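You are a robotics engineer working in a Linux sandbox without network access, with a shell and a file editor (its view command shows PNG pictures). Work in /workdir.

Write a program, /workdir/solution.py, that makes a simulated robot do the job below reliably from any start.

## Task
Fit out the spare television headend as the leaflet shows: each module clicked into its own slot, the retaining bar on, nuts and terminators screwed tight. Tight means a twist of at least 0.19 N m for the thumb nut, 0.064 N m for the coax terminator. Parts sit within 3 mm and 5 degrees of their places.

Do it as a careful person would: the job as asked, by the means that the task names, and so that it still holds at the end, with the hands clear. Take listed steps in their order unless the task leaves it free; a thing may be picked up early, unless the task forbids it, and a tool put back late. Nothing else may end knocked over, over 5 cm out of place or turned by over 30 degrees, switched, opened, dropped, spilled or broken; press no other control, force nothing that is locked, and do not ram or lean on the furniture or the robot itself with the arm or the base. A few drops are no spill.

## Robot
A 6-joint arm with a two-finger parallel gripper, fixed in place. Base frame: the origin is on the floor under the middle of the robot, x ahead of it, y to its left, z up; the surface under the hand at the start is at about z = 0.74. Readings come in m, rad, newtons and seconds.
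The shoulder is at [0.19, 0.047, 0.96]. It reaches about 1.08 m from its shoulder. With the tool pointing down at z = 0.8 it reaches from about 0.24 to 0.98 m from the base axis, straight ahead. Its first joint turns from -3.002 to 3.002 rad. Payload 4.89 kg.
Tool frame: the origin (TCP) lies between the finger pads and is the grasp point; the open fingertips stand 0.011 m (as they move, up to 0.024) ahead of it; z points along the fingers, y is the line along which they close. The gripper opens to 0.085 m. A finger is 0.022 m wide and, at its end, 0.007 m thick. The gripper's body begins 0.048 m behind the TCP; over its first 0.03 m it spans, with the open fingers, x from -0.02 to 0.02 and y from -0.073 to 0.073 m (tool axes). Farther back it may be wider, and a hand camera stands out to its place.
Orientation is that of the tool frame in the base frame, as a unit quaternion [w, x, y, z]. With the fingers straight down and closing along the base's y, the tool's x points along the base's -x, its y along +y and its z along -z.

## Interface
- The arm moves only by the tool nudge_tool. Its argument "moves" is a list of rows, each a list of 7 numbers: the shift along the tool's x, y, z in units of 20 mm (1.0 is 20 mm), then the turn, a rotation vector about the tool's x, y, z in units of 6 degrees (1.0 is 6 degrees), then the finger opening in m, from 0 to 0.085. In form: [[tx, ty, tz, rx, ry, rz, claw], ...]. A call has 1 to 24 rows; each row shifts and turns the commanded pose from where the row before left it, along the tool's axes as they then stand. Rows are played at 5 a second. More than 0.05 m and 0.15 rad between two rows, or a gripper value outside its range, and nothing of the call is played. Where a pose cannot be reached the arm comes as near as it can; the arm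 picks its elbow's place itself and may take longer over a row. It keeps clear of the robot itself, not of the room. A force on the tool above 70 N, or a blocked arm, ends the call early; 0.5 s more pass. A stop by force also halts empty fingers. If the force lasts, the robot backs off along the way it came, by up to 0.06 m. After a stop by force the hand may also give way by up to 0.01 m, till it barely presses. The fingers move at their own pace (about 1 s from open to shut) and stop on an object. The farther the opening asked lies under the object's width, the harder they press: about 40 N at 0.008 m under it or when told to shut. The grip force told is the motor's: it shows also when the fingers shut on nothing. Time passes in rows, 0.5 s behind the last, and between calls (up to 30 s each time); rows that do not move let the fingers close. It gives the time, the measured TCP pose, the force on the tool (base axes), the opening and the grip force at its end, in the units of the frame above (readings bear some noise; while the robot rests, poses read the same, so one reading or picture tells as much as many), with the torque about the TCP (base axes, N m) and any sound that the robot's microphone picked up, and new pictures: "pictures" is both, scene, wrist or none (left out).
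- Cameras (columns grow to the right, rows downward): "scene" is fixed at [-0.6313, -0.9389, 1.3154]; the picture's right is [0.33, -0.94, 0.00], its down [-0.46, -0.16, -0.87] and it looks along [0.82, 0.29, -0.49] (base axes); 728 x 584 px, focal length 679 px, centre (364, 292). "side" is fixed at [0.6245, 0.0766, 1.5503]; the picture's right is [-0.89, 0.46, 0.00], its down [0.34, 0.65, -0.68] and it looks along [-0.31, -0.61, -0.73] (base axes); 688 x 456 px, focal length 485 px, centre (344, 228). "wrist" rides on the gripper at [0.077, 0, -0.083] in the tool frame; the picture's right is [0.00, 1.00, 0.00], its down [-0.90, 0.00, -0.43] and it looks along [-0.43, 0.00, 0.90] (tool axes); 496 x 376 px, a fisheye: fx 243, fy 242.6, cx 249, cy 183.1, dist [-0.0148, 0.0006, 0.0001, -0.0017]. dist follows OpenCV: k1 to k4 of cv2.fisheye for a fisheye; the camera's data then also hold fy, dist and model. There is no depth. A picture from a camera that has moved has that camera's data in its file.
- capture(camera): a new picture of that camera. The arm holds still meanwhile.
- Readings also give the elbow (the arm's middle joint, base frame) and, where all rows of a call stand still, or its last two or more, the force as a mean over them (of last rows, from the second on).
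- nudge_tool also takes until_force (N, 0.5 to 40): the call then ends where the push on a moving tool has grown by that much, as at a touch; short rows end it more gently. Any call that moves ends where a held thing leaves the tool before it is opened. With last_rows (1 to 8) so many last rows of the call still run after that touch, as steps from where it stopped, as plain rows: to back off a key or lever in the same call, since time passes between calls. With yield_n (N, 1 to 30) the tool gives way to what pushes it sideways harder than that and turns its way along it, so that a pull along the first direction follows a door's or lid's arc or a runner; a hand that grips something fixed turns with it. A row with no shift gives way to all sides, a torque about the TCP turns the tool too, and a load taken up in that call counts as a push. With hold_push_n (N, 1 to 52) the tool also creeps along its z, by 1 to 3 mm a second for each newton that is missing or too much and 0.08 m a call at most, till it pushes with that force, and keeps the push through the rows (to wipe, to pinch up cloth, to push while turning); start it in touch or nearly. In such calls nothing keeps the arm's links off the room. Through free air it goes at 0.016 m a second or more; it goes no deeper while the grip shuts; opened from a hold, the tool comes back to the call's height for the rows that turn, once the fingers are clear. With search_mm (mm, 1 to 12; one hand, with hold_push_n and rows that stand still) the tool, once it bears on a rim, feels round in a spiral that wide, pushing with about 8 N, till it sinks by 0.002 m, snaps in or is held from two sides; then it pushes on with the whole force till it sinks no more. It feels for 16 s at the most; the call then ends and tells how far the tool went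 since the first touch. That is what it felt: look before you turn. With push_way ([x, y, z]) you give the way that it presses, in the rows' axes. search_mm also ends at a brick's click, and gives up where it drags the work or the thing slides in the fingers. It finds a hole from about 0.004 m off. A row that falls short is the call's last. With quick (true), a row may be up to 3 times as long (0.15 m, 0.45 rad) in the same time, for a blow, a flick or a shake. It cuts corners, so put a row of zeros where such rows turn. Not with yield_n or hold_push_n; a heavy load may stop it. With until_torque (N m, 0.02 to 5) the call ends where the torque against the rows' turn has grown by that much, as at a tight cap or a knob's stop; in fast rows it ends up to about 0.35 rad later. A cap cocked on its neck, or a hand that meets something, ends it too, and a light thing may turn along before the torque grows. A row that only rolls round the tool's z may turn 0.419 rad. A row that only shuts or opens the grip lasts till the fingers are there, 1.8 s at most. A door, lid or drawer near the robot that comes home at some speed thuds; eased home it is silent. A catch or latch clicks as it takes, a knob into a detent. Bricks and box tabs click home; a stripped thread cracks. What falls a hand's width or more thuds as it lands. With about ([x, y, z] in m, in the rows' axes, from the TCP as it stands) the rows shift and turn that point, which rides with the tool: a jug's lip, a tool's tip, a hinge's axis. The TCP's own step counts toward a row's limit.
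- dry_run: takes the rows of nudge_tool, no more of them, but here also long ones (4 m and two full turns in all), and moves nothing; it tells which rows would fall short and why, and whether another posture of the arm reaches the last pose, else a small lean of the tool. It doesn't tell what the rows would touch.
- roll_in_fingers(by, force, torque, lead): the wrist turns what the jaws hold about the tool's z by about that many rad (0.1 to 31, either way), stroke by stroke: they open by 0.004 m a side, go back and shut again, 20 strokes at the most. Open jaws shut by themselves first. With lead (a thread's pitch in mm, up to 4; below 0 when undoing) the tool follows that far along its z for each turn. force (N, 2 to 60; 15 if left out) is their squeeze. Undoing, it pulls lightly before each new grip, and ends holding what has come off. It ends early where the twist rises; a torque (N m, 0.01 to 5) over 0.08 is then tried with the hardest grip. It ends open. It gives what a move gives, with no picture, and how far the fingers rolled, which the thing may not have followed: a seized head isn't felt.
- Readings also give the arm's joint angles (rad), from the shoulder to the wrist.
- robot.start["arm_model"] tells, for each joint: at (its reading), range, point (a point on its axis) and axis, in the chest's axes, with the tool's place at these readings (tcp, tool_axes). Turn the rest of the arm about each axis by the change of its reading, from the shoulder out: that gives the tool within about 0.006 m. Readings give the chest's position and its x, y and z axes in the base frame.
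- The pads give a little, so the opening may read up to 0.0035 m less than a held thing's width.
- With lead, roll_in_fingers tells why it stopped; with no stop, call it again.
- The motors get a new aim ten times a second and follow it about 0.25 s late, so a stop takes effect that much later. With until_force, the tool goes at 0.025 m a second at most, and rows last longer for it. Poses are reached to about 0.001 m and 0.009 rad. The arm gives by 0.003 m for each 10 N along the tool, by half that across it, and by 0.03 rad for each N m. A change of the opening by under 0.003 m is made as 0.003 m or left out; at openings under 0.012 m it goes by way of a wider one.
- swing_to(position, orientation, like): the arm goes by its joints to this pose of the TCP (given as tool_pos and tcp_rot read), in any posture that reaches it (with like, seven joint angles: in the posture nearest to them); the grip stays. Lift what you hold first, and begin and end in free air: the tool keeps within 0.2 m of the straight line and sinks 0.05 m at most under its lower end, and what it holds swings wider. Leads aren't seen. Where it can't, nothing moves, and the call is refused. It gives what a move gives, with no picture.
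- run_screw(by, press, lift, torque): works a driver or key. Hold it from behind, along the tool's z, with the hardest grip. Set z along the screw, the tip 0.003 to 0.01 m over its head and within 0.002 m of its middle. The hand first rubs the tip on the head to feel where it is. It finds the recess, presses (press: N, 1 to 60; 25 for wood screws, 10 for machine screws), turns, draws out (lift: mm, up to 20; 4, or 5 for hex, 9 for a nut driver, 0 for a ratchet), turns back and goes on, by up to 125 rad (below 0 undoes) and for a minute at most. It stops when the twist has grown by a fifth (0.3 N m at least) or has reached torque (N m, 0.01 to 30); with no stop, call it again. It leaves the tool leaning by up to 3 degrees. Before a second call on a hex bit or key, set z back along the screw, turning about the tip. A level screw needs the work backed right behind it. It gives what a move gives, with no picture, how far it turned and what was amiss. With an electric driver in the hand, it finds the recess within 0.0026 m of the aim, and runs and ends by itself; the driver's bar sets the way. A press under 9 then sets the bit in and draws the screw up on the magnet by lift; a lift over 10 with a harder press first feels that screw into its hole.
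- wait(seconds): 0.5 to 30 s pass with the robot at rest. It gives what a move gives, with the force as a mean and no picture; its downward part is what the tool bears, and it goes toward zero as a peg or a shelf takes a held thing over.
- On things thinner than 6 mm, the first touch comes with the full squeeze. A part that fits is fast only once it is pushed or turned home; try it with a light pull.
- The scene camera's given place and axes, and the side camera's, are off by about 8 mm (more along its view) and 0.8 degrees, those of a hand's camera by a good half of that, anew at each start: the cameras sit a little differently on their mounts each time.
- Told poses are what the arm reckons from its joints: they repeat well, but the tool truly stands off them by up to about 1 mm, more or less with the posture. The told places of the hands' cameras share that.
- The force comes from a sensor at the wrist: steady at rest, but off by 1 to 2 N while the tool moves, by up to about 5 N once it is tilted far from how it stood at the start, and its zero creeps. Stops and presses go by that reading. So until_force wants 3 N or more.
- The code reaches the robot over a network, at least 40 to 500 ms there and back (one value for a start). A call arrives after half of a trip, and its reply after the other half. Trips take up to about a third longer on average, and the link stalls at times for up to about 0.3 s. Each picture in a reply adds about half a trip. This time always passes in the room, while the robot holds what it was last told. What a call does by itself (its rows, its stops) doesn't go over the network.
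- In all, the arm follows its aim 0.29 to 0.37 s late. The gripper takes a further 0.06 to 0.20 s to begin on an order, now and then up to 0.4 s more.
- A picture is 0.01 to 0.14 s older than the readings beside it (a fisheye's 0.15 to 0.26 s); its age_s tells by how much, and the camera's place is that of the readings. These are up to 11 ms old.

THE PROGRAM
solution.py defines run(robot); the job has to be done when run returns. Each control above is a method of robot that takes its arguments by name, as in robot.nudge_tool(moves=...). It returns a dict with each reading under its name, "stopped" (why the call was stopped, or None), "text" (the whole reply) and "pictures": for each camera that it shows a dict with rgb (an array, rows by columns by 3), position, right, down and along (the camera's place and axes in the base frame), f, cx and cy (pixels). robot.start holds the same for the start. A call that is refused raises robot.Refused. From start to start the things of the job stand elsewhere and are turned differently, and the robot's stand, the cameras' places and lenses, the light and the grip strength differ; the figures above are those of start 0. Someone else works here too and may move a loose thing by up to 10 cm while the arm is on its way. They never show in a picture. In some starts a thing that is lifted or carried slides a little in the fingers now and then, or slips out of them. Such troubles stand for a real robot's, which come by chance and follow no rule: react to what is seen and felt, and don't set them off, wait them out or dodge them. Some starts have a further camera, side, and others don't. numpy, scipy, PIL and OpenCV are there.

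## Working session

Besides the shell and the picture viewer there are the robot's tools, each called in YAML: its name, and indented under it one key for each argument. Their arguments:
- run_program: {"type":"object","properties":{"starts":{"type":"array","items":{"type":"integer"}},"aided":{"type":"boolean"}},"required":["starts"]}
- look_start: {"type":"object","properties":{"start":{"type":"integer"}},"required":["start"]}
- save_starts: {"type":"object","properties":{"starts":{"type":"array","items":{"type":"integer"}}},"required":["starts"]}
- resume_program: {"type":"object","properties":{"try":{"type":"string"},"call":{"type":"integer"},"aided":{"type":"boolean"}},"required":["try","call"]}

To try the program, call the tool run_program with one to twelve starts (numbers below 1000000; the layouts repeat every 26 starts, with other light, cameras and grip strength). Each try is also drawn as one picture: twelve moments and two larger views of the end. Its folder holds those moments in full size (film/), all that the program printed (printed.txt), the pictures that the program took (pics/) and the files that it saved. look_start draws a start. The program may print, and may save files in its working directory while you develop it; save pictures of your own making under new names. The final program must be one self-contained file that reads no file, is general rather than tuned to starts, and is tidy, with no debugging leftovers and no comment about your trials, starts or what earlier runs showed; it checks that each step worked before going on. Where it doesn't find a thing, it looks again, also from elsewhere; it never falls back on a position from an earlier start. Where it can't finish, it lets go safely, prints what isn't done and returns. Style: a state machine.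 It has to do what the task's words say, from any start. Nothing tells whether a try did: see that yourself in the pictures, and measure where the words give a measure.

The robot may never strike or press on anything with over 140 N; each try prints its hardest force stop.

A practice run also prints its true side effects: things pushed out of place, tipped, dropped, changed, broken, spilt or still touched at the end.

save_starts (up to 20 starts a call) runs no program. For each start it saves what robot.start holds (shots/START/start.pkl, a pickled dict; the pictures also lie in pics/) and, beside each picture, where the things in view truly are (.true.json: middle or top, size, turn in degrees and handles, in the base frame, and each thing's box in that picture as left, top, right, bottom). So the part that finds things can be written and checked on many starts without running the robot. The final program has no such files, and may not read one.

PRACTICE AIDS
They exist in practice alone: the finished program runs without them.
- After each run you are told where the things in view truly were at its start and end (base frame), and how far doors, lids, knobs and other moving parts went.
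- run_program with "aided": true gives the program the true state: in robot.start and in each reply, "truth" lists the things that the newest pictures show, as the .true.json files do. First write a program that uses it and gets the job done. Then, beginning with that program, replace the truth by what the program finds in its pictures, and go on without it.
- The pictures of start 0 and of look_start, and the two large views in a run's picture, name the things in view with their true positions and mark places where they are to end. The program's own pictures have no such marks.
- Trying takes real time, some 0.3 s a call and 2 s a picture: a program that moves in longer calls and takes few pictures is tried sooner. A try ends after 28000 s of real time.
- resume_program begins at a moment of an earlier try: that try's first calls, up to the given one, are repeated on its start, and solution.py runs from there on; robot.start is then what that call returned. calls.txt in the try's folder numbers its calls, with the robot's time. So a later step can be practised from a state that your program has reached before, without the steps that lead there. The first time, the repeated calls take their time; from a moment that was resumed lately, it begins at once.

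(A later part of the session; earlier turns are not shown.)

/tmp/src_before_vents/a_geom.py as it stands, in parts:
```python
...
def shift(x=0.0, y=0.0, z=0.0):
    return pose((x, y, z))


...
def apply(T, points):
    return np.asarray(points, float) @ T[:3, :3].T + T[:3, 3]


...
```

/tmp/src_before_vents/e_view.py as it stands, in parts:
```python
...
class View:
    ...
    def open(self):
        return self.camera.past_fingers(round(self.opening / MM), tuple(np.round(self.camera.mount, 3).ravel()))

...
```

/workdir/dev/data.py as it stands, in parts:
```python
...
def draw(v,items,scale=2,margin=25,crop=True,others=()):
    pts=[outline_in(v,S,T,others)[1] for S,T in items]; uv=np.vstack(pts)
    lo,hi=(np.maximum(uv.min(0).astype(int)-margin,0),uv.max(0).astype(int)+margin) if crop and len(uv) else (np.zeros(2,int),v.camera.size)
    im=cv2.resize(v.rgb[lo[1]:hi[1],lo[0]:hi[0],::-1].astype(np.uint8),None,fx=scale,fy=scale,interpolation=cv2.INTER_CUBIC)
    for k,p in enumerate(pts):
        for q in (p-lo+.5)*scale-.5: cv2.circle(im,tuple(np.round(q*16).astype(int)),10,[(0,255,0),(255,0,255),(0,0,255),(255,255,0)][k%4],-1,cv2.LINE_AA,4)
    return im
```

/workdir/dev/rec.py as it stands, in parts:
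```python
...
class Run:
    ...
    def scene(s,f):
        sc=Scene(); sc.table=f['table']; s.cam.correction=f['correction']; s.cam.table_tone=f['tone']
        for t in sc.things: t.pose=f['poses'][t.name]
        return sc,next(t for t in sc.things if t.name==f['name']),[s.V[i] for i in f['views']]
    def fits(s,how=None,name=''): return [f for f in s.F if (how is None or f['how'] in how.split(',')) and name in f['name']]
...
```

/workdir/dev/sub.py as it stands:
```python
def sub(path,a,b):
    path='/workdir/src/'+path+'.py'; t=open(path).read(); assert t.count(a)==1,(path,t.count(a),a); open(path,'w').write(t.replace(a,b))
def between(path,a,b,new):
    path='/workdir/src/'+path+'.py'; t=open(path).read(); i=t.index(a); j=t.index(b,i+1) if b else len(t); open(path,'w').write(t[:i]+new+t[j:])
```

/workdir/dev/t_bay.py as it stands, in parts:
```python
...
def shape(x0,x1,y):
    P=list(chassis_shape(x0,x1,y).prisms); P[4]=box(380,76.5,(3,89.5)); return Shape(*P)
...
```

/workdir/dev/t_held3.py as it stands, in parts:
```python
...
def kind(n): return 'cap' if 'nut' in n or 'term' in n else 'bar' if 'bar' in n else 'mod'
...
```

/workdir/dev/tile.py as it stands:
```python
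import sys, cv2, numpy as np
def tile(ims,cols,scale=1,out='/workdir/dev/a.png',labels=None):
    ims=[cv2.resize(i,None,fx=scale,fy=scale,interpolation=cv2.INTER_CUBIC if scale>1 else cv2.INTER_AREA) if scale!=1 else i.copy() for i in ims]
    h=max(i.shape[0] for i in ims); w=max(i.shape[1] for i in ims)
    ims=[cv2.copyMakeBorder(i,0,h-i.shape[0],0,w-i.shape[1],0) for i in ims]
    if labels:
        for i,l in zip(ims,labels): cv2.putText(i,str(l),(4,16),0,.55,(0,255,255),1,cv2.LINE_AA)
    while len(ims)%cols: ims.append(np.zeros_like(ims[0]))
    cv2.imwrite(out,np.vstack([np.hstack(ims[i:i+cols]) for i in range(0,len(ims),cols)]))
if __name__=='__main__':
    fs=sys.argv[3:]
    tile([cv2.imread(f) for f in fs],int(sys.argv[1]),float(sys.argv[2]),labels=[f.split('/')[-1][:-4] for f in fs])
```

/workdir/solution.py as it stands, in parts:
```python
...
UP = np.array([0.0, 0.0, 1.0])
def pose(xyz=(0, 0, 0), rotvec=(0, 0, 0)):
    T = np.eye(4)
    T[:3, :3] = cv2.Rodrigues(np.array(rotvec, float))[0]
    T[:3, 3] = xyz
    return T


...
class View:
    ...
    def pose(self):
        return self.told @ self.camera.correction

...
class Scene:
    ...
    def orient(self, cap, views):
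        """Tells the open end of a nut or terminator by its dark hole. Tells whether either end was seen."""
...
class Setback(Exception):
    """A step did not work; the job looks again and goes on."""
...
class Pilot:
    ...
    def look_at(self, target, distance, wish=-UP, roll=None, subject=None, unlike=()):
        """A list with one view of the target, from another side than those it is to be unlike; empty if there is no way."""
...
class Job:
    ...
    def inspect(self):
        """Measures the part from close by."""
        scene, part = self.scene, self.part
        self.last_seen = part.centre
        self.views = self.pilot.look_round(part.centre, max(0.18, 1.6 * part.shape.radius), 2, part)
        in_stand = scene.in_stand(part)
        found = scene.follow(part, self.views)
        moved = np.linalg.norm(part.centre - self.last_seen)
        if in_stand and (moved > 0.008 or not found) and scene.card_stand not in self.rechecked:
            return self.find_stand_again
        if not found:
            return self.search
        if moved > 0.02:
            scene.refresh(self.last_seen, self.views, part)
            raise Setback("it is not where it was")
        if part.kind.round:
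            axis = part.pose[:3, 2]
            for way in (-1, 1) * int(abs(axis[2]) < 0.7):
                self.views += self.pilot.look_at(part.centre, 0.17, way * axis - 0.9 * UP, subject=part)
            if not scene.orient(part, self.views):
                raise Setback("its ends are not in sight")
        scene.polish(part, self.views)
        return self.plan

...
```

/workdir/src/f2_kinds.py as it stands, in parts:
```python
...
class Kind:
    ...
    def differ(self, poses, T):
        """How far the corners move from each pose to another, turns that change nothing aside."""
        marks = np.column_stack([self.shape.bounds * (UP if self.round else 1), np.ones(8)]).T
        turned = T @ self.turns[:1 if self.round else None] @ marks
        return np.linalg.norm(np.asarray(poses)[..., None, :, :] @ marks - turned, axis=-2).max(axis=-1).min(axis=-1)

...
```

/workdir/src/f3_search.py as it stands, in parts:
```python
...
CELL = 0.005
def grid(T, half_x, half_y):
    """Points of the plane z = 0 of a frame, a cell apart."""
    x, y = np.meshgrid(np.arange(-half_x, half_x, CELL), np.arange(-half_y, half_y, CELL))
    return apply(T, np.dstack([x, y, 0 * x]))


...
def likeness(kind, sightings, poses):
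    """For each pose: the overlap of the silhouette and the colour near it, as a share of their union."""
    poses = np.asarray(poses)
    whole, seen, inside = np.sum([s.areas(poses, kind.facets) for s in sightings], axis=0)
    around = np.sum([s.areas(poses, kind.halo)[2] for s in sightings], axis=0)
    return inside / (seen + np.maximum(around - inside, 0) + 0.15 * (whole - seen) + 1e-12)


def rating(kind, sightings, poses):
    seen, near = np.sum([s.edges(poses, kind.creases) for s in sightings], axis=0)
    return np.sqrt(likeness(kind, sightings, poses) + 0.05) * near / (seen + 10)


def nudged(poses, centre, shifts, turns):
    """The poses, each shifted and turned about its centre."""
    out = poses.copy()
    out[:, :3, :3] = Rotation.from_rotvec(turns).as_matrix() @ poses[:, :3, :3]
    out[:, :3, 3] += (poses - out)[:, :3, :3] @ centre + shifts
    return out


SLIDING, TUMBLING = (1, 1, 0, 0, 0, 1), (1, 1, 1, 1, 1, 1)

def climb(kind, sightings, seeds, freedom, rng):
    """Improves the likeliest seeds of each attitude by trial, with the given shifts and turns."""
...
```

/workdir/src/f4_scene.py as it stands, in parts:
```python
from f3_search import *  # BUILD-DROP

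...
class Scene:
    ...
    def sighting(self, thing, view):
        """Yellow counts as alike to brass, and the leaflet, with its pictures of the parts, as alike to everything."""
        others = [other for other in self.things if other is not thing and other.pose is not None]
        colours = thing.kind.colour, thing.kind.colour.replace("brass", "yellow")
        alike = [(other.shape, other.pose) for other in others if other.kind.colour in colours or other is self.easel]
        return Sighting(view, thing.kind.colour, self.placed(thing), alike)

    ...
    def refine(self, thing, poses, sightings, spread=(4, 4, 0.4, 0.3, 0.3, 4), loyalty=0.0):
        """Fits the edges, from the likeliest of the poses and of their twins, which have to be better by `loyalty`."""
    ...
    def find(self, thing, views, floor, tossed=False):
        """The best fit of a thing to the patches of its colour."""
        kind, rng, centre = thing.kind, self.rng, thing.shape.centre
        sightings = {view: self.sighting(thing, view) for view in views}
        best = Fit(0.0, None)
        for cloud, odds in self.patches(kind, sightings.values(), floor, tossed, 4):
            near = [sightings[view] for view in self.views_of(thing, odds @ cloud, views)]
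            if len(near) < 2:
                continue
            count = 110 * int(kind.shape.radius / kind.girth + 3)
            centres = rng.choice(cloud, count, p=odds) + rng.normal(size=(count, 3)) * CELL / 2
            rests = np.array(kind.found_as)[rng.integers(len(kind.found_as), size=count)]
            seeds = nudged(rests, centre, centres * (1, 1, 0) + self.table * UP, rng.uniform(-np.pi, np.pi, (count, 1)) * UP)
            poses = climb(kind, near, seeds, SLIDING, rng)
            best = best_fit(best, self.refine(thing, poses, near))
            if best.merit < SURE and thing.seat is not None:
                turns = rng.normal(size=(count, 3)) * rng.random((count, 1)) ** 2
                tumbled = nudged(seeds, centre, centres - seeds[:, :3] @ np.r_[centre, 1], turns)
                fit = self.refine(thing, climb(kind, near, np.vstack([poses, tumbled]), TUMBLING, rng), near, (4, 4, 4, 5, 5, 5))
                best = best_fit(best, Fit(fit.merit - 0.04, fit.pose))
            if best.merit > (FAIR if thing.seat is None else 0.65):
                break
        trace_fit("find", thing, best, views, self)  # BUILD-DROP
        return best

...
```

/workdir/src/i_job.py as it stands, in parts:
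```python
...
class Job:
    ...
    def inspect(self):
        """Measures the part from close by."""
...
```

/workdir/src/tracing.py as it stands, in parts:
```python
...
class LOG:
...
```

```bash
cd /workdir; cat src/g_arm.py src/h_plan.py
```

```text
from h_plan import *  # BUILD-DROP


# --------------------------------------------------------------------------------------------
# The arm
# --------------------------------------------------------------------------------------------
class Setback(Exception):
    """A step did not work; the job looks again and goes on."""


class Dropped(Setback):
    """The held part has left the fingers."""


def tool_pose(reply):
    w, x, y, z = reply["tcp_rot"]
    return pose(reply["tool_pos"], Rotation.from_quat([x, y, z, w]).as_rotvec())


class Arm:
    def __init__(self, robot):
        self.robot = robot
        self.kin = Kinematics(robot.start)
        self.heard = ""  # every sound since this was last cleared
        self.take(robot.start)
        self.aim = self.tool  # the commanded pose, from which the next row counts
        self.claw = min(self.opening, 0.085)
        self.held_width = None
        self.camera = Camera(robot.start["pictures"]["wrist"], self.tool)

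    def take(self, reply):
        self.reply = reply
        self.tool = tool_pose(reply)
        self.q = np.delete(reply["joint angles"], 2)
        self.opening = reply["opening"]
        self.short = any(key.startswith("out of reach") for key in reply)
        self.stopped = reply["stopped"] or "out of reach" * self.short
        self.heard += str(reply.get("heard", ""))
        self.force = np.array(reply.get("mean force", reply["contact_force"]))

    def play(self, poses, still=0, **options):
        """Runs the tool through the poses. Tells whether it got to the end."""
        poses = list(poses)
        poses += [poses[-1] if poses else self.aim] * still
        calls = -(-len(poses) // 24)
        for part in np.array_split(np.arange(len(poses)), calls):
            rows, aim = [], self.aim
            for i in part:
                step, aim = inv(aim) @ poses[i], poses[i]
                rows.append([*(step[:3, 3] / 0.02).tolist(), *(rotvec_of(step) / (6 * DEG)).tolist(), float(self.claw)])
            extra = {key: value for key, value in options.items() if key != "pictures" or part[-1] == len(poses) - 1}
            self.take(self.robot.nudge_tool(moves=rows, **extra))
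            self.aim = aim
            trace_call(self, len(rows), extra)  # BUILD-DROP
            if self.stopped or "hold_push_n" in options:
                self.aim = self.tool
                break
        if self.held_width and self.opening < self.held_width - 5 * MM:
            raise Dropped("it slipped out of the fingers")
        if self.short:
            raise Setback("the arm fell short")
        return not self.stopped

    def line(self, goal, step=0.02, **options):
        distance, angle = gap(self.aim, goal)
        count = int(max(distance / step, angle / 0.1)) + 1
        return self.play([blend(self.aim, goal, (i + 1) / count) for i in range(count)], **options)

    def follow(self, route, step, **options):
        """Runs along joint waypoints, easing in and out at each, and comes to rest."""
        poses = []
        for a, b in zip(route, route[1:]):
            fine = [self.kin.forward(q) for q in np.linspace(a, b, 21)]
            length = np.cumsum([0] + [max(np.divide(gap(A, B), (step, 0.125))) for A, B in zip(fine, fine[1:])])
            if length[-1] > 0.01:
                speeds = np.minimum(1, 0.4 * np.arange(1, int(length[-1]) + 4))
                speeds = np.minimum(speeds, speeds[::-1])
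                marks = np.interp(np.cumsum(speeds) / speeds.sum() * length[-1], length, np.linspace(0, 1, 21))
                poses += [self.kin.forward(a + (b - a) * mark) for mark in [*marks, 1]]
        arrived = self.play(poses, still=2, **options)
        if arrived:
            self.aim = blend(self.aim, self.tool, 0.5)
        return arrived

    def touch(self, goal, force):
        """Creeps toward the goal. Tells whether the tool met something on the way."""
        return not self.line(goal, step=1.5 * MM, until_force=force, still=2)

    def down(self):
        """The way down, in the tool's axes."""
        return (-self.tool[2, :3]).tolist()

    def grip(self, opening):
        self.claw = opening
        self.play([], still=1)

    def roll(self, thread):
        """Screws on what lies between the fingers, and tells by what angle."""
        self.take(self.robot.roll_in_fingers(by=12, torque=thread.torque, lead=thread.pitch))
        self.aim, self.claw = self.tool, self.opening
        trace_call(self, 0, dict(roll=1))  # BUILD-DROP
        return max(self.reply["fingers rolled"], 0.1)

    def look(self):
        """The picture that came with the last reply, or a new one."""
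        picture = (self.reply.get("pictures") or {}).get("wrist") or self.robot.capture(camera="wrist")["pictures"]["wrist"]
        view = View(self.camera, picture, self.tool, self.opening)
        trace_view(self, view, picture)  # BUILD-DROP
        return view


class Pilot:
    """Takes the hand and its load through the known scene."""

    def __init__(self, arm, scene):
        self.arm, self.scene = arm, scene
        self.load = None  # the held part's surface, in the tool's frame

    def space(self):
        return self.scene.space(self.arm.kin)

    def travel(self, goals, opening=None, margin=0.018, **options):
        """Goes to the first of the goals to which there is a clear way, and returns it; None if there is none."""
        arm, space = self.arm, self.space()
        opening = arm.claw if opening is None else opening
        width = arm.opening if self.load is not None else min(opening, arm.claw)
        for goal in goals:
            route = space.route(arm.q, goal, width, self.load, margin)
            if route is not None:
                if opening < arm.claw:
                    arm.grip(opening)
                if not arm.follow(route, 0.045 if self.load is None else 0.03, **options):
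                    raise Setback(f"the arm was stopped: {arm.stopped}")
                if opening > arm.claw:
                    arm.grip(opening)
                return goal
        return None

    def reach(self, *goals, **options):
        """The same, with less room to spare if need be."""
        for margin in (0.018, 0.003):
            goal = self.travel(goals, margin=margin, **options)
            if goal is not None:
                return goal
        raise Setback("there is no clear way")

    def viewpoints(self, target, distance, wish, roll, subject, unlike):
        """Tool poses for a look at the target, each with a cost."""
        arm = self.arm
        directions = [-UP, wish] + [np.array([np.sin(t) * np.cos(a), np.sin(t) * np.sin(a), -np.cos(t)])
                                    for t in np.radians([14, 28, 42, 56]) for a in np.arange(12) * 30 * DEG]
        points = target[None] if subject is None else apply(subject.pose, subject.kind.facets[0][::4])
        others = [] if subject is None else self.scene.placed(subject)
        for direction in directions:
            if any(direction @ unit(target - view.eye) > np.cos(26 * DEG) for view in unlike):
                continue
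            eye = target - distance * direction
            cost = np.arccos(min(1, direction @ wish)) + 1.5 * np.mean(sight(eye, points + 0.01 * unit(eye - points), others, 0) < 1)
            for turn in np.arange(12) * 30 * DEG if roll is None else roll + np.radians([0, 20, -20]):
                T = frame(eye, (np.cos(turn), np.sin(turn), 0), direction) @ inv(arm.camera.mount)
                q = arm.kin.solve(T) if T[2, 2] < -0.45 else None
                if q is not None and q[2] > 0.3:
                    yield cost + 0.12 * np.abs(q - arm.q).max() + 0.3 * np.arccos(-T[2, 2]), T

    def look_at(self, target, distance, wish=-UP, roll=None, subject=None, unlike=()):
        """A list with one view of the target, from another side than those it is to be unlike; empty if there is no way."""
        arm, space = self.arm, self.space()
        opening = arm.claw if self.load is not None else 0.085
        options = [(cost + 0.6 * (far - 1), T) for far in (1, 1.35, 1.9)
                   for cost, T in self.viewpoints(np.asarray(target), far * distance, unit(wish), roll, subject, unlike)]
        goals = (T for _, T in sorted(options, key=lambda option: option[0]) if space.room(T, opening, self.load) > 0.02)
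        wanted = dict(pictures="wrist") if opening <= arm.claw else {}
        return [] if self.travel(itertools.islice(goals, 12), opening, **wanted) is None else [arm.look()]

    def look_round(self, target, distance, count, subject=None, wish=-UP):
        views = []
        for _ in range(count):
            views += self.look_at(target, distance, wish, subject=subject, unlike=views)
        return views
from f4_scene import *  # BUILD-DROP

# --------------------------------------------------------------------------------------------
# Choosing holds
# --------------------------------------------------------------------------------------------
STAND_OFF = 0.06  # the hand comes to a part, and leaves it, along this much of its own axis
LIFT = 0.025  # a part leaves the table, and comes to it, straight up and down over this height
LET_GO = 0.012  # a module may be let go this far above its seat

TIGHT_SPOT = list(itertools.product((0, 2, 4), (0, -8, 8, -15, 15)))  # mm and degrees by which a hold may be raised and cocked there

Hold = collections.namedtuple("Hold", "cost tool cock")  # the closing fingers turn the part by `cock`, in the tool's frame
Move = collections.namedtuple("Move", "grasp tool cock lift target to_seat")


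def load_of(part, T):
    """The part's surface as balls, for its pose in any frame."""
    points = apply(T, part.kind.skin)
    return np.column_stack([points, np.zeros(len(points))])


class Place:
    """A pose in which a part is picked up or put down; it leaves or comes from `rise` above."""

    def __init__(self, kind, space, T, rise, leeway=((0, 0),)):
        self.kind, self.space, self.pose, self.rise, self.leeway = kind, space, T, rise, leeway
        self.hold = functools.cache(self.best_hold)

    def best_hold(self, grasp):
        kin, tips, reachable = self.space.kin, shift(z=finger_reach(grasp.width)), []
        for (higher, angle), T in itertools.product(self.leeway, self.pose @ self.kind.turns @ grasp.tool):
            cock = tips @ rot_x(angle * DEG) @ inv(tips)
            T = shift(z=higher * MM) @ T @ cock
            q = kin.solve(T) if T[2, 2] < -0.2 else None
            if q is not None:
                posture = 0.4 * (1 + T[2, 2]) + 0.6 * ramp(q[2], 0.6, 0.15) + 0.15 * ramp(abs(q[5]), 0.5, 3)
                reachable.append(Hold(posture + 0.12 * higher + 0.03 * abs(angle), T, cock))
        best = Hold(np.inf, None, None)
        for hold in sorted(reachable, key=lambda hold: hold.cost):
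            if hold.cost < best.cost:
                best = min(best, hold._replace(cost=hold.cost + self.crowding(hold.tool, grasp)), key=lambda hold: hold.cost)
        return best

    def crowding(self, T, grasp):
        """The cost of having little room around a tool pose; infinite if the hand cannot come, grip and leave."""
        stations = [(T, grasp.gape), (T, grasp.width), (shift(z=self.rise) @ T, grasp.width)]
        stations += [(T @ shift(z=-back), grasp.gape) for back in (0.02, 0.04, STAND_OFF)]
        qs = [self.space.kin.solve(S) for S, _ in stations]
        if any(q is None for q in qs) or np.ptp(qs, axis=0).max() > 1.2:
            return np.inf
        least = FAR
        for (S, opening), q in zip(stations, qs):
            least = min(least, self.space.room(S, opening, q=q))
            if least < 0:
                return np.inf
        return 0.5 * ramp(least, 0.006, 0)


class Planner:
    """Finds the next move of a part: to its seat if one hold will do, else to a free spot on the table."""

    def __init__(self, scene, kinematics, part):
        self.scene, self.part, self.kind = scene, part, part.kind
        self.space = scene.space(kinematics, part)
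        slack = LET_GO * part.is_module
        self.seat = Place(self.kind, self.space, shift(z=slack) @ scene.seat(part), part.hover - slack)
        self.onward = functools.cache(self.best_onward)
        self.pick = functools.cache(self.best_pick)

    def stops(self):
        """Poses on bare table, well within reach, in which the part may rest."""
        scene, kind = self.scene, self.kind
        points, bare = scene.floor[::4, ::4].reshape(-1, 3), scene.bare[::4, ::4].ravel()
        reach = np.linalg.norm((points - self.space.kin.base)[:, :2], axis=1)
        room = np.min([bare] + [shape.distance(apply(inv(T), points + 0.01 * UP)) for shape, T in scene.placed(self.part)], axis=0)
        worth = np.minimum(room, 0.15) - 0.5 * np.maximum(abs(reach - 0.55) - 0.1, 0) - 0.1 * np.linalg.norm(points - self.seat.pose[:3, 3], axis=1)
        worth[room < kind.girth / 2 + 0.03] = -np.inf
        stops = []
        while len(stops) < 12 * (1 + len(kind.rests)) and worth.max() > -np.inf:
            point = points[worth.argmax()]
            worth[np.linalg.norm(points - point, axis=1) < 0.15] = -np.inf
            poses = np.array([shift(*point[:2], scene.table) @ turn @ rest for rest in kind.rests for turn in [np.eye(4), *SPINS]])
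            for T in poses[kind.unlike(poses, np.zeros(len(poses)), len(poses), MM)]:
                if self.space.solids.room(load_of(self.part, T)) > 0.025:
                    stops.append(Place(kind, self.space, T, LIFT))
        return stops

    def best_onward(self, grasp, stops_left):
        """The cost to the end for the part held in a grasp, and the place where it goes next."""
        if stops_left == 0:
            return self.seat.hold(grasp).cost if grasp.final else np.inf, self.seat
        options = [(self.pick(stop, stops_left - 1)[0] + stop.hold(grasp).cost, stop)
                   for stop in self.stops if self.pick(stop, stops_left - 1)[0] < np.inf]
        return min(options, key=lambda option: option[0], default=(np.inf, None))

    def best_pick(self, place, stops_left):
        """The cost to the end for the part lying in a place, and the grasp to take it in."""
        best = np.inf, None
        for grasp in self.kind.grasps:
            if grasp.cost < best[0] and (grasp.final or stops_left) and place.hold(grasp).cost < np.inf:
                cost = grasp.cost + place.hold(grasp).cost + self.onward(grasp, stops_left)[0]
                best = min(best, (cost, grasp), key=lambda option: option[0])
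        return best

    def lift_off(self):
        """How far the part has to rise to be clear of what it stands in or leans on."""
        rises = np.arange(2 * LIFT if self.part.is_module and self.part.pose[2, 2] > 0.9 else LIFT, 0.13, 0.005)
        return next((r for r in rises if self.space.room_of(load_of(self.part, shift(z=r - 0.008) @ self.part.pose)) > 0.003), rises[-1])

    def move(self, grasp, hold, lift, held, place):
        """The target is the part's pose: in the chassis's frame for its seat, else in the base frame."""
        target, to_seat = place.hold(grasp).tool @ held, place is self.seat
        return Move(grasp, hold.tool, hold.cock, lift, self.part.seat @ inv(place.pose) @ target if to_seat else target, to_seat)

    def from_rest(self):
        """The first move of a part that lies or stands somewhere; if need be, with less room than usual."""
        part, lift, tight = self.part, self.lift_off(), copy.copy(self.space)
        tight.doubt = -MM
        sources = Place(self.kind, self.space, part.pose, lift), Place(self.kind, tight, part.pose, lift, TIGHT_SPOT)
        for source, stops in itertools.product(sources, range(3)):
            cost, grasp = self.pick(source, stops)
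            if cost < np.inf:
                note(f"  plan cost {cost:.2f} stops {stops} grasp {self.kind.grasps.index(grasp)} w{grasp.width * 1e3:.0f} lift {lift:.3f}" + " TIGHT" * (source is sources[1]))  # BUILD-DROP
                hold = source.hold(grasp)
                return self.move(grasp, hold, lift, hold.cock @ inv(hold.tool) @ part.pose, self.onward(grasp, stops)[1])
        return None

    def drag(self):
        """A pose of the shut fingers on top of the part, and a way to draw it to where it can be gripped; None if there is none."""
        part, space = self.part, self.space
        top = np.r_[part.centre[:2], apply(part.pose, part.shape.corners)[:, 2].max()]
        outward, ring = unit((top - space.kin.base) * (1, 1, 0)), [turn[:3, 0] for turn in [np.eye(4), *SPINS]]
        tools = [frame(top, across, slant(-outward, lean)) @ shift(z=-finger_reach(0)) for lean in (0, 20, 40, 55, 65) for across in ring]
        tools = [shift(z=top[2] - apply(T, Hand.at(0).shape.corners)[:, 2].min()) @ T for T in tools]
        rooms = {(far, k): space.solids.room(load_of(part, shift(*(far * ring[k])) @ part.pose)) for far in (0, 0.015, 0.03, 0.045, 0.06) for k in range(12)}
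        options = []
        for far, k in itertools.product((0.03, 0.06), range(12)):
            if all(room > min(rooms[0, k], 0.004) - MM for (at, way), room in rooms.items() if way == k and at <= far):
                end = Place(self.kind, space, shift(*(far * ring[k])) @ part.pose, LIFT)
                options.append((sum(np.exp(-grasp.cost - end.hold(grasp).cost) for grasp in self.kind.grasps) + rooms[far, k], far * ring[k]))
        for _, way in sorted(options, key=lambda option: -option[0]):
            for T in tools:
                if all(space.room(shift(*(share * way + rise * UP)) @ T, 0) > 0 for share in (0, 0.5, 1) for rise in (0, 0.04)):
                    return T, way
        return None

    def from_hand(self, grasp, held, set_down):
        """The same for a part that is in the fingers already; with `set_down` it goes to the table in any case.

        If the hand cannot lay it flat as it hangs, it is set on an edge, and swings flat between the pads.
        """
        pads = shift(z=finger_reach(grasp.width) - 0.01)
        for swing in (0, 15, -15, 30, -30, 45, -45, 60, -60):
            trial = copy.copy(grasp)
            trial.tool = inv(pads @ rot_y(swing * DEG) @ inv(pads) @ held)
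            trial.final = grasp.final and self.kind.fit_for_seat(held)
            for stops in range(set_down or swing != 0, 3):
                cost, place = self.onward(trial, stops)
                if cost < np.inf:
                    note(f"  from hand cost {cost:.2f} stops {stops} swing {swing}")  # BUILD-DROP
                    return self.move(trial, Hold(0, None, None), 0, held, place)
        return None
```

```bash
cd /workdir; cat dev/t_s2.py dev/rec.py dev/b.sh; cat src/tracing.py; ls runs | tail -30; du -sh runs; df -h . | tail -1
```

```text
from rec import *
import resource
R=Run('020_start54'); F=[f for f in R.fits('find','rear')]
print([(x['merit'].round(2),len(x['views'])) for x in F[-5:]])
f=F[-3]
sc,t,vs=R.scene(f); t.pose=None
poses={x.name:x.pose for x in sc.things}
sc.map_table([R.V[i] for i in R.fits('footprint')[0]['views']])
P=np.array([.528,-.102,.747]); print('true',apply(inv(sc.chassis.pose),P))
t0=time.time()
for s in sc.likely_spots(t,vs): print((apply(inv(sc.chassis.pose),s)*1e3).round(),round(time.time()-t0,1))
for f in F[-4:]:
    sc2,t,vs=R.scene(f); t.pose=None; sc2.rim=sc.rim
    sc2.find(t,vs,sc.floor,True)
print(resource.getrusage(0).ru_maxrss/1e3)
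import sys,glob,pickle,time; sys.path.insert(0,'/workdir/src'); sys.path.insert(0,'/workdir/dev')
from i_job import *
from tile import tile
from data import draw
LOG.on='print'
def records(run):
    f=open(f'/workdir/runs/{run}/log.pkl','rb')
    while True:
        try: yield pickle.load(f)
        except Exception: return
class Run:
    def __init__(s,run):
        s.V={}; s.F=[]; s.cam=None; s.truth={}
        for r in records(run):
            if r['kind']=='view':
                p=dict(r['pic']); p['rgb']=cv2.imdecode(p['rgb'],1)
                s.cam=s.cam or Camera(p,r['tool']); v=s.V[r['id']]=View(s.cam,p,r['tool'],r['opening']); v.id=r['id']; v.truth=r['truth']; v.call=r['call']
            elif r['kind']=='fit': s.F.append(r)
    def scene(s,f):
        sc=Scene(); sc.table=f['table']; s.cam.correction=f['correction']; s.cam.table_tone=f['tone']
        for t in sc.things: t.pose=f['poses'][t.name]
        return sc,next(t for t in sc.things if t.name==f['name']),[s.V[i] for i in f['views']]
    def fits(s,how=None,name=''): return [f for f in s.F if (how is None or f['how'] in how.split(',')) and name in f['name']]
    def pics(s,f,scale=2,margin=25):
        sc,t,vs=s.scene(f); return [draw(v,[(t.shape,f['pose'])]+([(t.shape,f['expected'])] if f['expected'] is not None else []),scale,margin) for v in vs]
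#!/bin/bash
# b.sh run from-pattern lines : brief notes
grep -v '^   view' /workdir/runs/$1/notes.txt | grep -Ev "^   c[0-9]+ .* o[0-9.]+ *$" | sed -n "/$2/,\$p" | grep -Ev "^> (plan|approach|grasp|lift|carry|choose|back_off|plan_again|tick_off) " | sed "s/ cpu.*//; s/stopped in row [0-9]*: \(.\{22\}\)[^{]*/STOP \1/; s/ w[0-9]*\$//; s/ t[0-9.]* n[0-9]* / /; s/ r\[[-0-9,]*\]//; s/'until_force': /uf/; s/{'roll'.*)}/ROLL/; s/the force on the tool //" | head -${3:-50} | cut -c1-${W:-170}
"""development only: logs calls, pictures and fits"""
import pickle, numpy as np, time, cv2
from a_geom import *
np.set_printoptions(suppress=True,linewidth=200,precision=4)
class LOG:
    f=None; p=None; views=0; calls=0; on=True; truth=None; t0=time.time()
def note(*a):
    if LOG.on=='print': print(*a); return
    if not LOG.on: return
    if LOG.f is None: LOG.f=open('notes.txt','w')
    print(*a,file=LOG.f,flush=True)
def dump(**k):
    if LOG.on is not True: return
    if LOG.p is None: LOG.p=open('log.pkl','wb')
    pickle.dump(k,LOG.p); LOG.p.flush()
KNOWN={'stopped','text','time','tool_pos','tcp_rot','contact_force','moment','opening','grip_force','joint angles','elbow','chest position','chest axes','pictures','truth','mean force','arm_model'}
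def trace_call(arm,n,opt):
    l=arm.reply; LOG.calls+=1
    d=(arm.tool[:3,3]-arm.aim[:3,3])*1e3; r=rotvec_of(arm.tool@inv(arm.aim))*1e3
    ex={k.replace('the tool went since the first touch','went'):v for k,v in l.items() if k not in KNOWN and not k.startswith(('joints allow','stopped in'))}
    o={k:v for k,v in opt.items() if k not in('pictures','push_way')}
    J=lambda a:str(a.tolist()).replace(' ','')
    note(f"   c{LOG.calls} t{l['time']} n{n} p{J((arm.tool[:3,3]*1e3).round(1))} d{J(d.round(1))} r{J(r.round(0).astype(int))} F{J(arm.force.round(1))} o{l['opening']}",o or '',(l['stopped'] or '')[:130],ex or '')
def trace_state(job,state):
    note(f"> {state.__name__} {job.part.name if job.part else ''} t{job.arm.reply['time']:.0f} w{time.time()-LOG.t0:.0f}")
def trace_trouble(e):
    if type(e).__name__ not in ('Setback','Dropped'):
        import traceback; print('BUG',traceback.format_exc()[-700:]); note('!! BUG',traceback.format_exc())
def trace_view(arm,view,pic):
    view.id=LOG.views; LOG.views+=1; LOG.truth=arm.reply.get('truth') or LOG.truth
    dump(kind='view',id=view.id,pic={k:(cv2.imencode('.png',v)[1] if k=='rgb' else v) for k,v in pic.items()},tool=arm.tool,opening=arm.opening,call=LOG.calls,truth=LOG.truth,t=arm.reply['time'])
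    note(f'   view {view.id}')
TRUE={'card':'channel card','nut':'thumb nut','terminator':'coax terminator','chassis':'headend chassis'}
def trace_fit(how,thing,fit,views,scene,expected=None):
    msg=''
    if fit.pose is not None:
        c=apply(fit.pose,thing.shape.centre)
        if scene.chassis.pose is not None: msg+=f' at{(apply(inv(scene.chassis.pose),c)*1e3).round().astype(int).tolist()} tilt{np.arccos(np.clip(fit.pose[2,2],-1,1))/DEG:.0f}'.replace(', ',',')
        if expected is not None:
            D=inv(views[0].tool)@fit.pose@inv(expected)@views[0].tool; msg+=f' slid{(D[:3,3]*1e3).round(1).tolist()}{(rotvec_of(D)/DEG).round(1).tolist()}'.replace(', ',',')
        elif thing.pose is not None: msg+=f' moved {thing.kind.differ(fit.pose,thing.pose)*1e3:.1f}'
        n=TRUE.get(thing.name.split()[-1],thing.name); ts=[np.array(t['centre'])-c for t in LOG.truth or [] if t['name']==n]
        if ts: msg+=f' TRUE{(min(ts,key=np.linalg.norm)*1e3).round(1).tolist()}'.replace(', ',',')
    note(f'  {how} {thing.name} {fit.merit:.2f}{msg} cpu{time.process_time():.0f}')
    dump(kind='fit',how=how,name=thing.name,merit=fit.merit,pose=fit.pose,expected=expected,views=[v.id for v in views],poses={t.name:t.pose for t in scene.things},table=scene.table,correction=views[0].camera.correction if views else None,tone=views[0].camera.table_tone if views else None,call=LOG.calls)
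019_start36
019_start37
019_start41
019_start48
019_start63
019_start74
020_start48
020_start52
020_start53
020_start54
020_start55
020_start56
020_start57
020_start58
020_start59
020_start60
020_start61
020_start62
021_start101
021_start89
021_start90
021_start91
021_start92
021_start93
021_start94
021_start95
021_start96
021_start97
021_start98
021_start99
3.7G	runs
/dev/vda        252G  5.7G   76G   7% /
```

```bash
cd /workdir/dev; grep -E "^  (find|follow|at seat) power|^!!|^> (search|inspect) power" ../runs/021_start91/notes.txt | cut -c1-150 | head -50
```

```text
  find power module 0.66 at[448,65,23] tilt89 TRUE[-0.9,-0.1,-0.5] cpu27
> inspect power module t110 w253
  follow power module 0.81 at[449,64,22] tilt89 moved 1.7 TRUE[0.3,0.5,0.2] cpu43
!! power module: it slipped out of the fingers
> search power module t167 w318
  find power module 0.43 at[371,51,23] tilt89 TRUE[-1.3,-2.7,17.2] cpu50
  find power module 0.62 at[374,55,23] tilt89 TRUE[-1.9,2.6,17.3] cpu62
> inspect power module t219 w396
  follow power module 0.40 at[374,53,25] tilt85 moved 7.8 TRUE[-1.0,0.6,15.9] cpu64
  find power module 0.38 at[373,52,27] tilt81 moved 15.1 TRUE[-0.4,-0.5,13.6] cpu66
> search power module t236 w414
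  find power module 0.49 at[372,51,34] tilt71 TRUE[-1.1,-2.2,6.8] cpu71
  find power module 0.47 at[372,54,23] tilt89 TRUE[-2.7,0.3,17.3] cpu87
  find power module 0.47 at[373,50,23] tilt89 TRUE[0.2,-1.4,17.3] cpu92
  find power module 0.21 at[-117,146,0] tilt89 TRUE[-413.3,-280.2,40.6] cpu96
  find power module 0.39 at[-797,365,125] tilt64 TRUE[-1049.5,-606.0,-84.0] cpu103
  find power module 0.51 at[10,458,70] tilt42 TRUE[-545.0,29.9,-29.4] cpu110
  find power module 0.18 at[-7,-410,23] tilt89 TRUE[57.0,-595.6,17.3] cpu121
  find power module 0.15 at[-652,-438,23] tilt89 TRUE[-379.7,-1071.3,17.3] cpu126
!! power module: it is not in sight
> search power module t417 w655
  find power module 0.34 at[872,-62,133] tilt81 TRUE[432.1,271.6,-92.1] cpu132
  find power module 0.67 at[374,52,41] tilt57 TRUE[-0.1,0.8,-0.8] cpu144
> inspect power module t472 w738
  follow power module 0.65 at[374,53,41] tilt58 moved 1.2 TRUE[-0.6,1.2,-0.2] cpu146
  find power module 0.27 at[370,57,23] tilt89 moved 51.2 TRUE[-6.6,0.5,17.3] cpu147
!! blank filler: it did not go into its slot
!! blank filler: it did not go into its slot
!! blank filler: it did not go into its slot
!! blank filler: it did not go into its slot
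```

```bash
cd /workdir/dev; cat > t_s3.py <<'EOF'
from rec import *
R=Run('021_start91'); F=R.fits('find','power')
good=R.fits('follow','power')[-1]['pose']
ims=[]
for k in (1,3,4):
    f=F[k]; sc,t,vs=R.scene(f); t.pose=None
    near=[sc.sighting(t,v) for v in vs]
    print(k,f['merit'],'rating good',rating(t.kind,near,np.array([good,f['pose']])),'like',likeness(t.kind,near,np.array([good,f['pose']])), sc.refine(t,[good],near,(4,4,4,5,5,5)).merit)
    ims+=[draw(v,[(t.shape,good),(t.shape,f['pose'])],1,60) for v in vs]
cv2.imwrite('a.png',cv2.cvtColor(tile(ims,4),cv2.COLOR_RGB2BGR)) if 0 else None
import inspect; print(inspect.getsource(tile)); print(open('show.py').read())
EOF
OMP_NUM_THREADS=1 python t_s3.py
```

```text
1 0.4321775734424591 rating good [0.642 0.483] like [0.833 0.793] 0.7867439389228821
3 0.38162090539932253 rating good [0.569 0.446] like [0.668 0.624] 0.7055667638778687
4 0.49156816959381106 rating good [0.641 0.557] like [0.818 0.802] 0.7526437044143677
def tile(ims,cols,scale=1,out='/workdir/dev/a.png',labels=None):
    ims=[cv2.resize(i,None,fx=scale,fy=scale,interpolation=cv2.INTER_CUBIC if scale>1 else cv2.INTER_AREA) if scale!=1 else i.copy() for i in ims]
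    h=max(i.shape[0] for i in ims); w=max(i.shape[1] for i in ims)
    ims=[cv2.copyMakeBorder(i,0,h-i.shape[0],0,w-i.shape[1],0) for i in ims]
    if labels:
        for i,l in zip(ims,labels): cv2.putText(i,str(l),(4,16),0,.55,(0,255,255),1,cv2.LINE_AA)
    while len(ims)%cols: ims.append(np.zeros_like(ims[0]))
    cv2.imwrite(out,np.vstack([np.hstack(ims[i:i+cols]) for i in range(0,len(ims),cols)]))

# show.py run how name first count [scale] [cols] [margin]
from rec import *
R=Run(sys.argv[1]); F=R.fits(sys.argv[2],sys.argv[3])[int(sys.argv[4]):][:int(sys.argv[5])]
scale=float(sys.argv[6]) if len(sys.argv)>6 else 2; cols=int(sys.argv[7]) if len(sys.argv)>7 else 3; margin=int(sys.argv[8]) if len(sys.argv)>8 else 25
ims=[];lab=[]
for f in F:
    if f['pose'] is None: continue
    p=R.pics(f,scale,margin); ims+=p; lab+=[f"{f['how']} {f['merit']:.2f} v{i}" for i in f['views']]
tile(ims,cols,1,labels=lab)
```

```bash
cd /workdir/dev; python - <<'EOF'
from sub import *
sub('f3_search','''SLIDING, TUMBLING =''','''def leaning(shape, poses, table, rng):
    """The poses, each tipped about one of its own axes, with its lowest corner on the table."""
    count = len(poses)
    turns = poses[np.arange(count), :3, rng.integers(3, size=count)] * rng.uniform(-1.2, 1.2, (count, 1))
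    poses = nudged(poses, shape.centre, rng.normal(size=(count, 3)) * CELL / 2, turns)
    poses[:, 2, 3] = table - (poses[:, 2, :3] @ shape.corners.T).min(axis=1)
    return poses


SLIDING, TUMBLING =''')
sub('f4_scene','''                fit = self.refine(thing, climb(kind, near, np.vstack([poses, tumbled]), TUMBLING, rng), near, (4, 4, 4, 5, 5, 5))
''','''                propped = leaning(thing.shape, rng.choice(poses, 2 * count), self.table, rng)
                fit = self.refine(thing, climb(kind, near, np.vstack([poses, tumbled, propped]), TUMBLING, rng), near, (4, 4, 4, 5, 5, 5))
''')
EOF
cat > t_s3.py <<'EOF'
from rec import *
LOG.on=False
R=Run('021_start91'); F=R.fits('find','power')
good=R.fits('follow','power')[-1]['pose']
for k in (1,2,3,4,5,6):
    f=F[k]; out=[]
    for seed in range(3):
        sc,t,vs=R.scene(f); t.pose=None; sc.rng=np.random.default_rng(seed)
        c=apply(good,t.shape.centre); t0=time.time()
        fit=sc.find(t,vs,grid(shift(c[0],c[1],sc.table),.25,.25),True)
        out.append(f'{fit.merit:.2f}/{t.kind.differ(fit.pose,good)*1e3:.0f}mm/{time.time()-t0:.0f}s')
    print(k,len(vs),round(f['merit'],2),out)
EOF
OMP_NUM_THREADS=1 python t_s3.py
```

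```text
1 3 0.43 ['0.75/2mm/2s', '0.75/2mm/2s', '0.75/2mm/2s']
2 8 0.62 ['0.78/2mm/2s', '0.77/3mm/2s', '0.79/3mm/1s']
3 2 0.38 ['0.67/1mm/2s', '0.67/0mm/1s', '0.67/0mm/1s']
4 3 0.49 ['0.51/19mm/3s', '0.71/2mm/2s', '0.71/2mm/2s']
5 8 0.47 ['0.70/2mm/4s', '0.70/1mm/3s', '0.69/2mm/5s']
6 3 0.47 ['0.77/3mm/2s', '0.77/3mm/1s', '0.77/3mm/2s']
```

```bash
cd /workdir/dev; python - <<'EOF'
from sub import *
sub('i_job','''            axis = part.pose[:3, 2]
            for way in (-1, 1) * int(abs(axis[2]) < 0.7):
                self.views += self.pilot.look_at(part.centre, 0.17, way * axis - 0.9 * UP, subject=part)
            if not scene.orient(part, self.views):
                raise Setback("its ends are not in sight")
''','''            axis = part.pose[:3, 2]
            lying = abs(axis[2]) < 0.7
            for way in (-1, 1) if lying else ():
                self.views += self.pilot.look_at(part.centre, 0.17, way * axis - 0.9 * UP, subject=part)
            if not scene.orient(part, self.views) and not lying:  # a lying cap is stood up and seen again in any case
                raise Setback("its ends are not in sight")
''')
EOF
cd ..; python dev/build.py dev; python -m pyflakes solution.py 2>&1 | head
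```

```text
2343 lines
python3.13: No module named pyflakes
```

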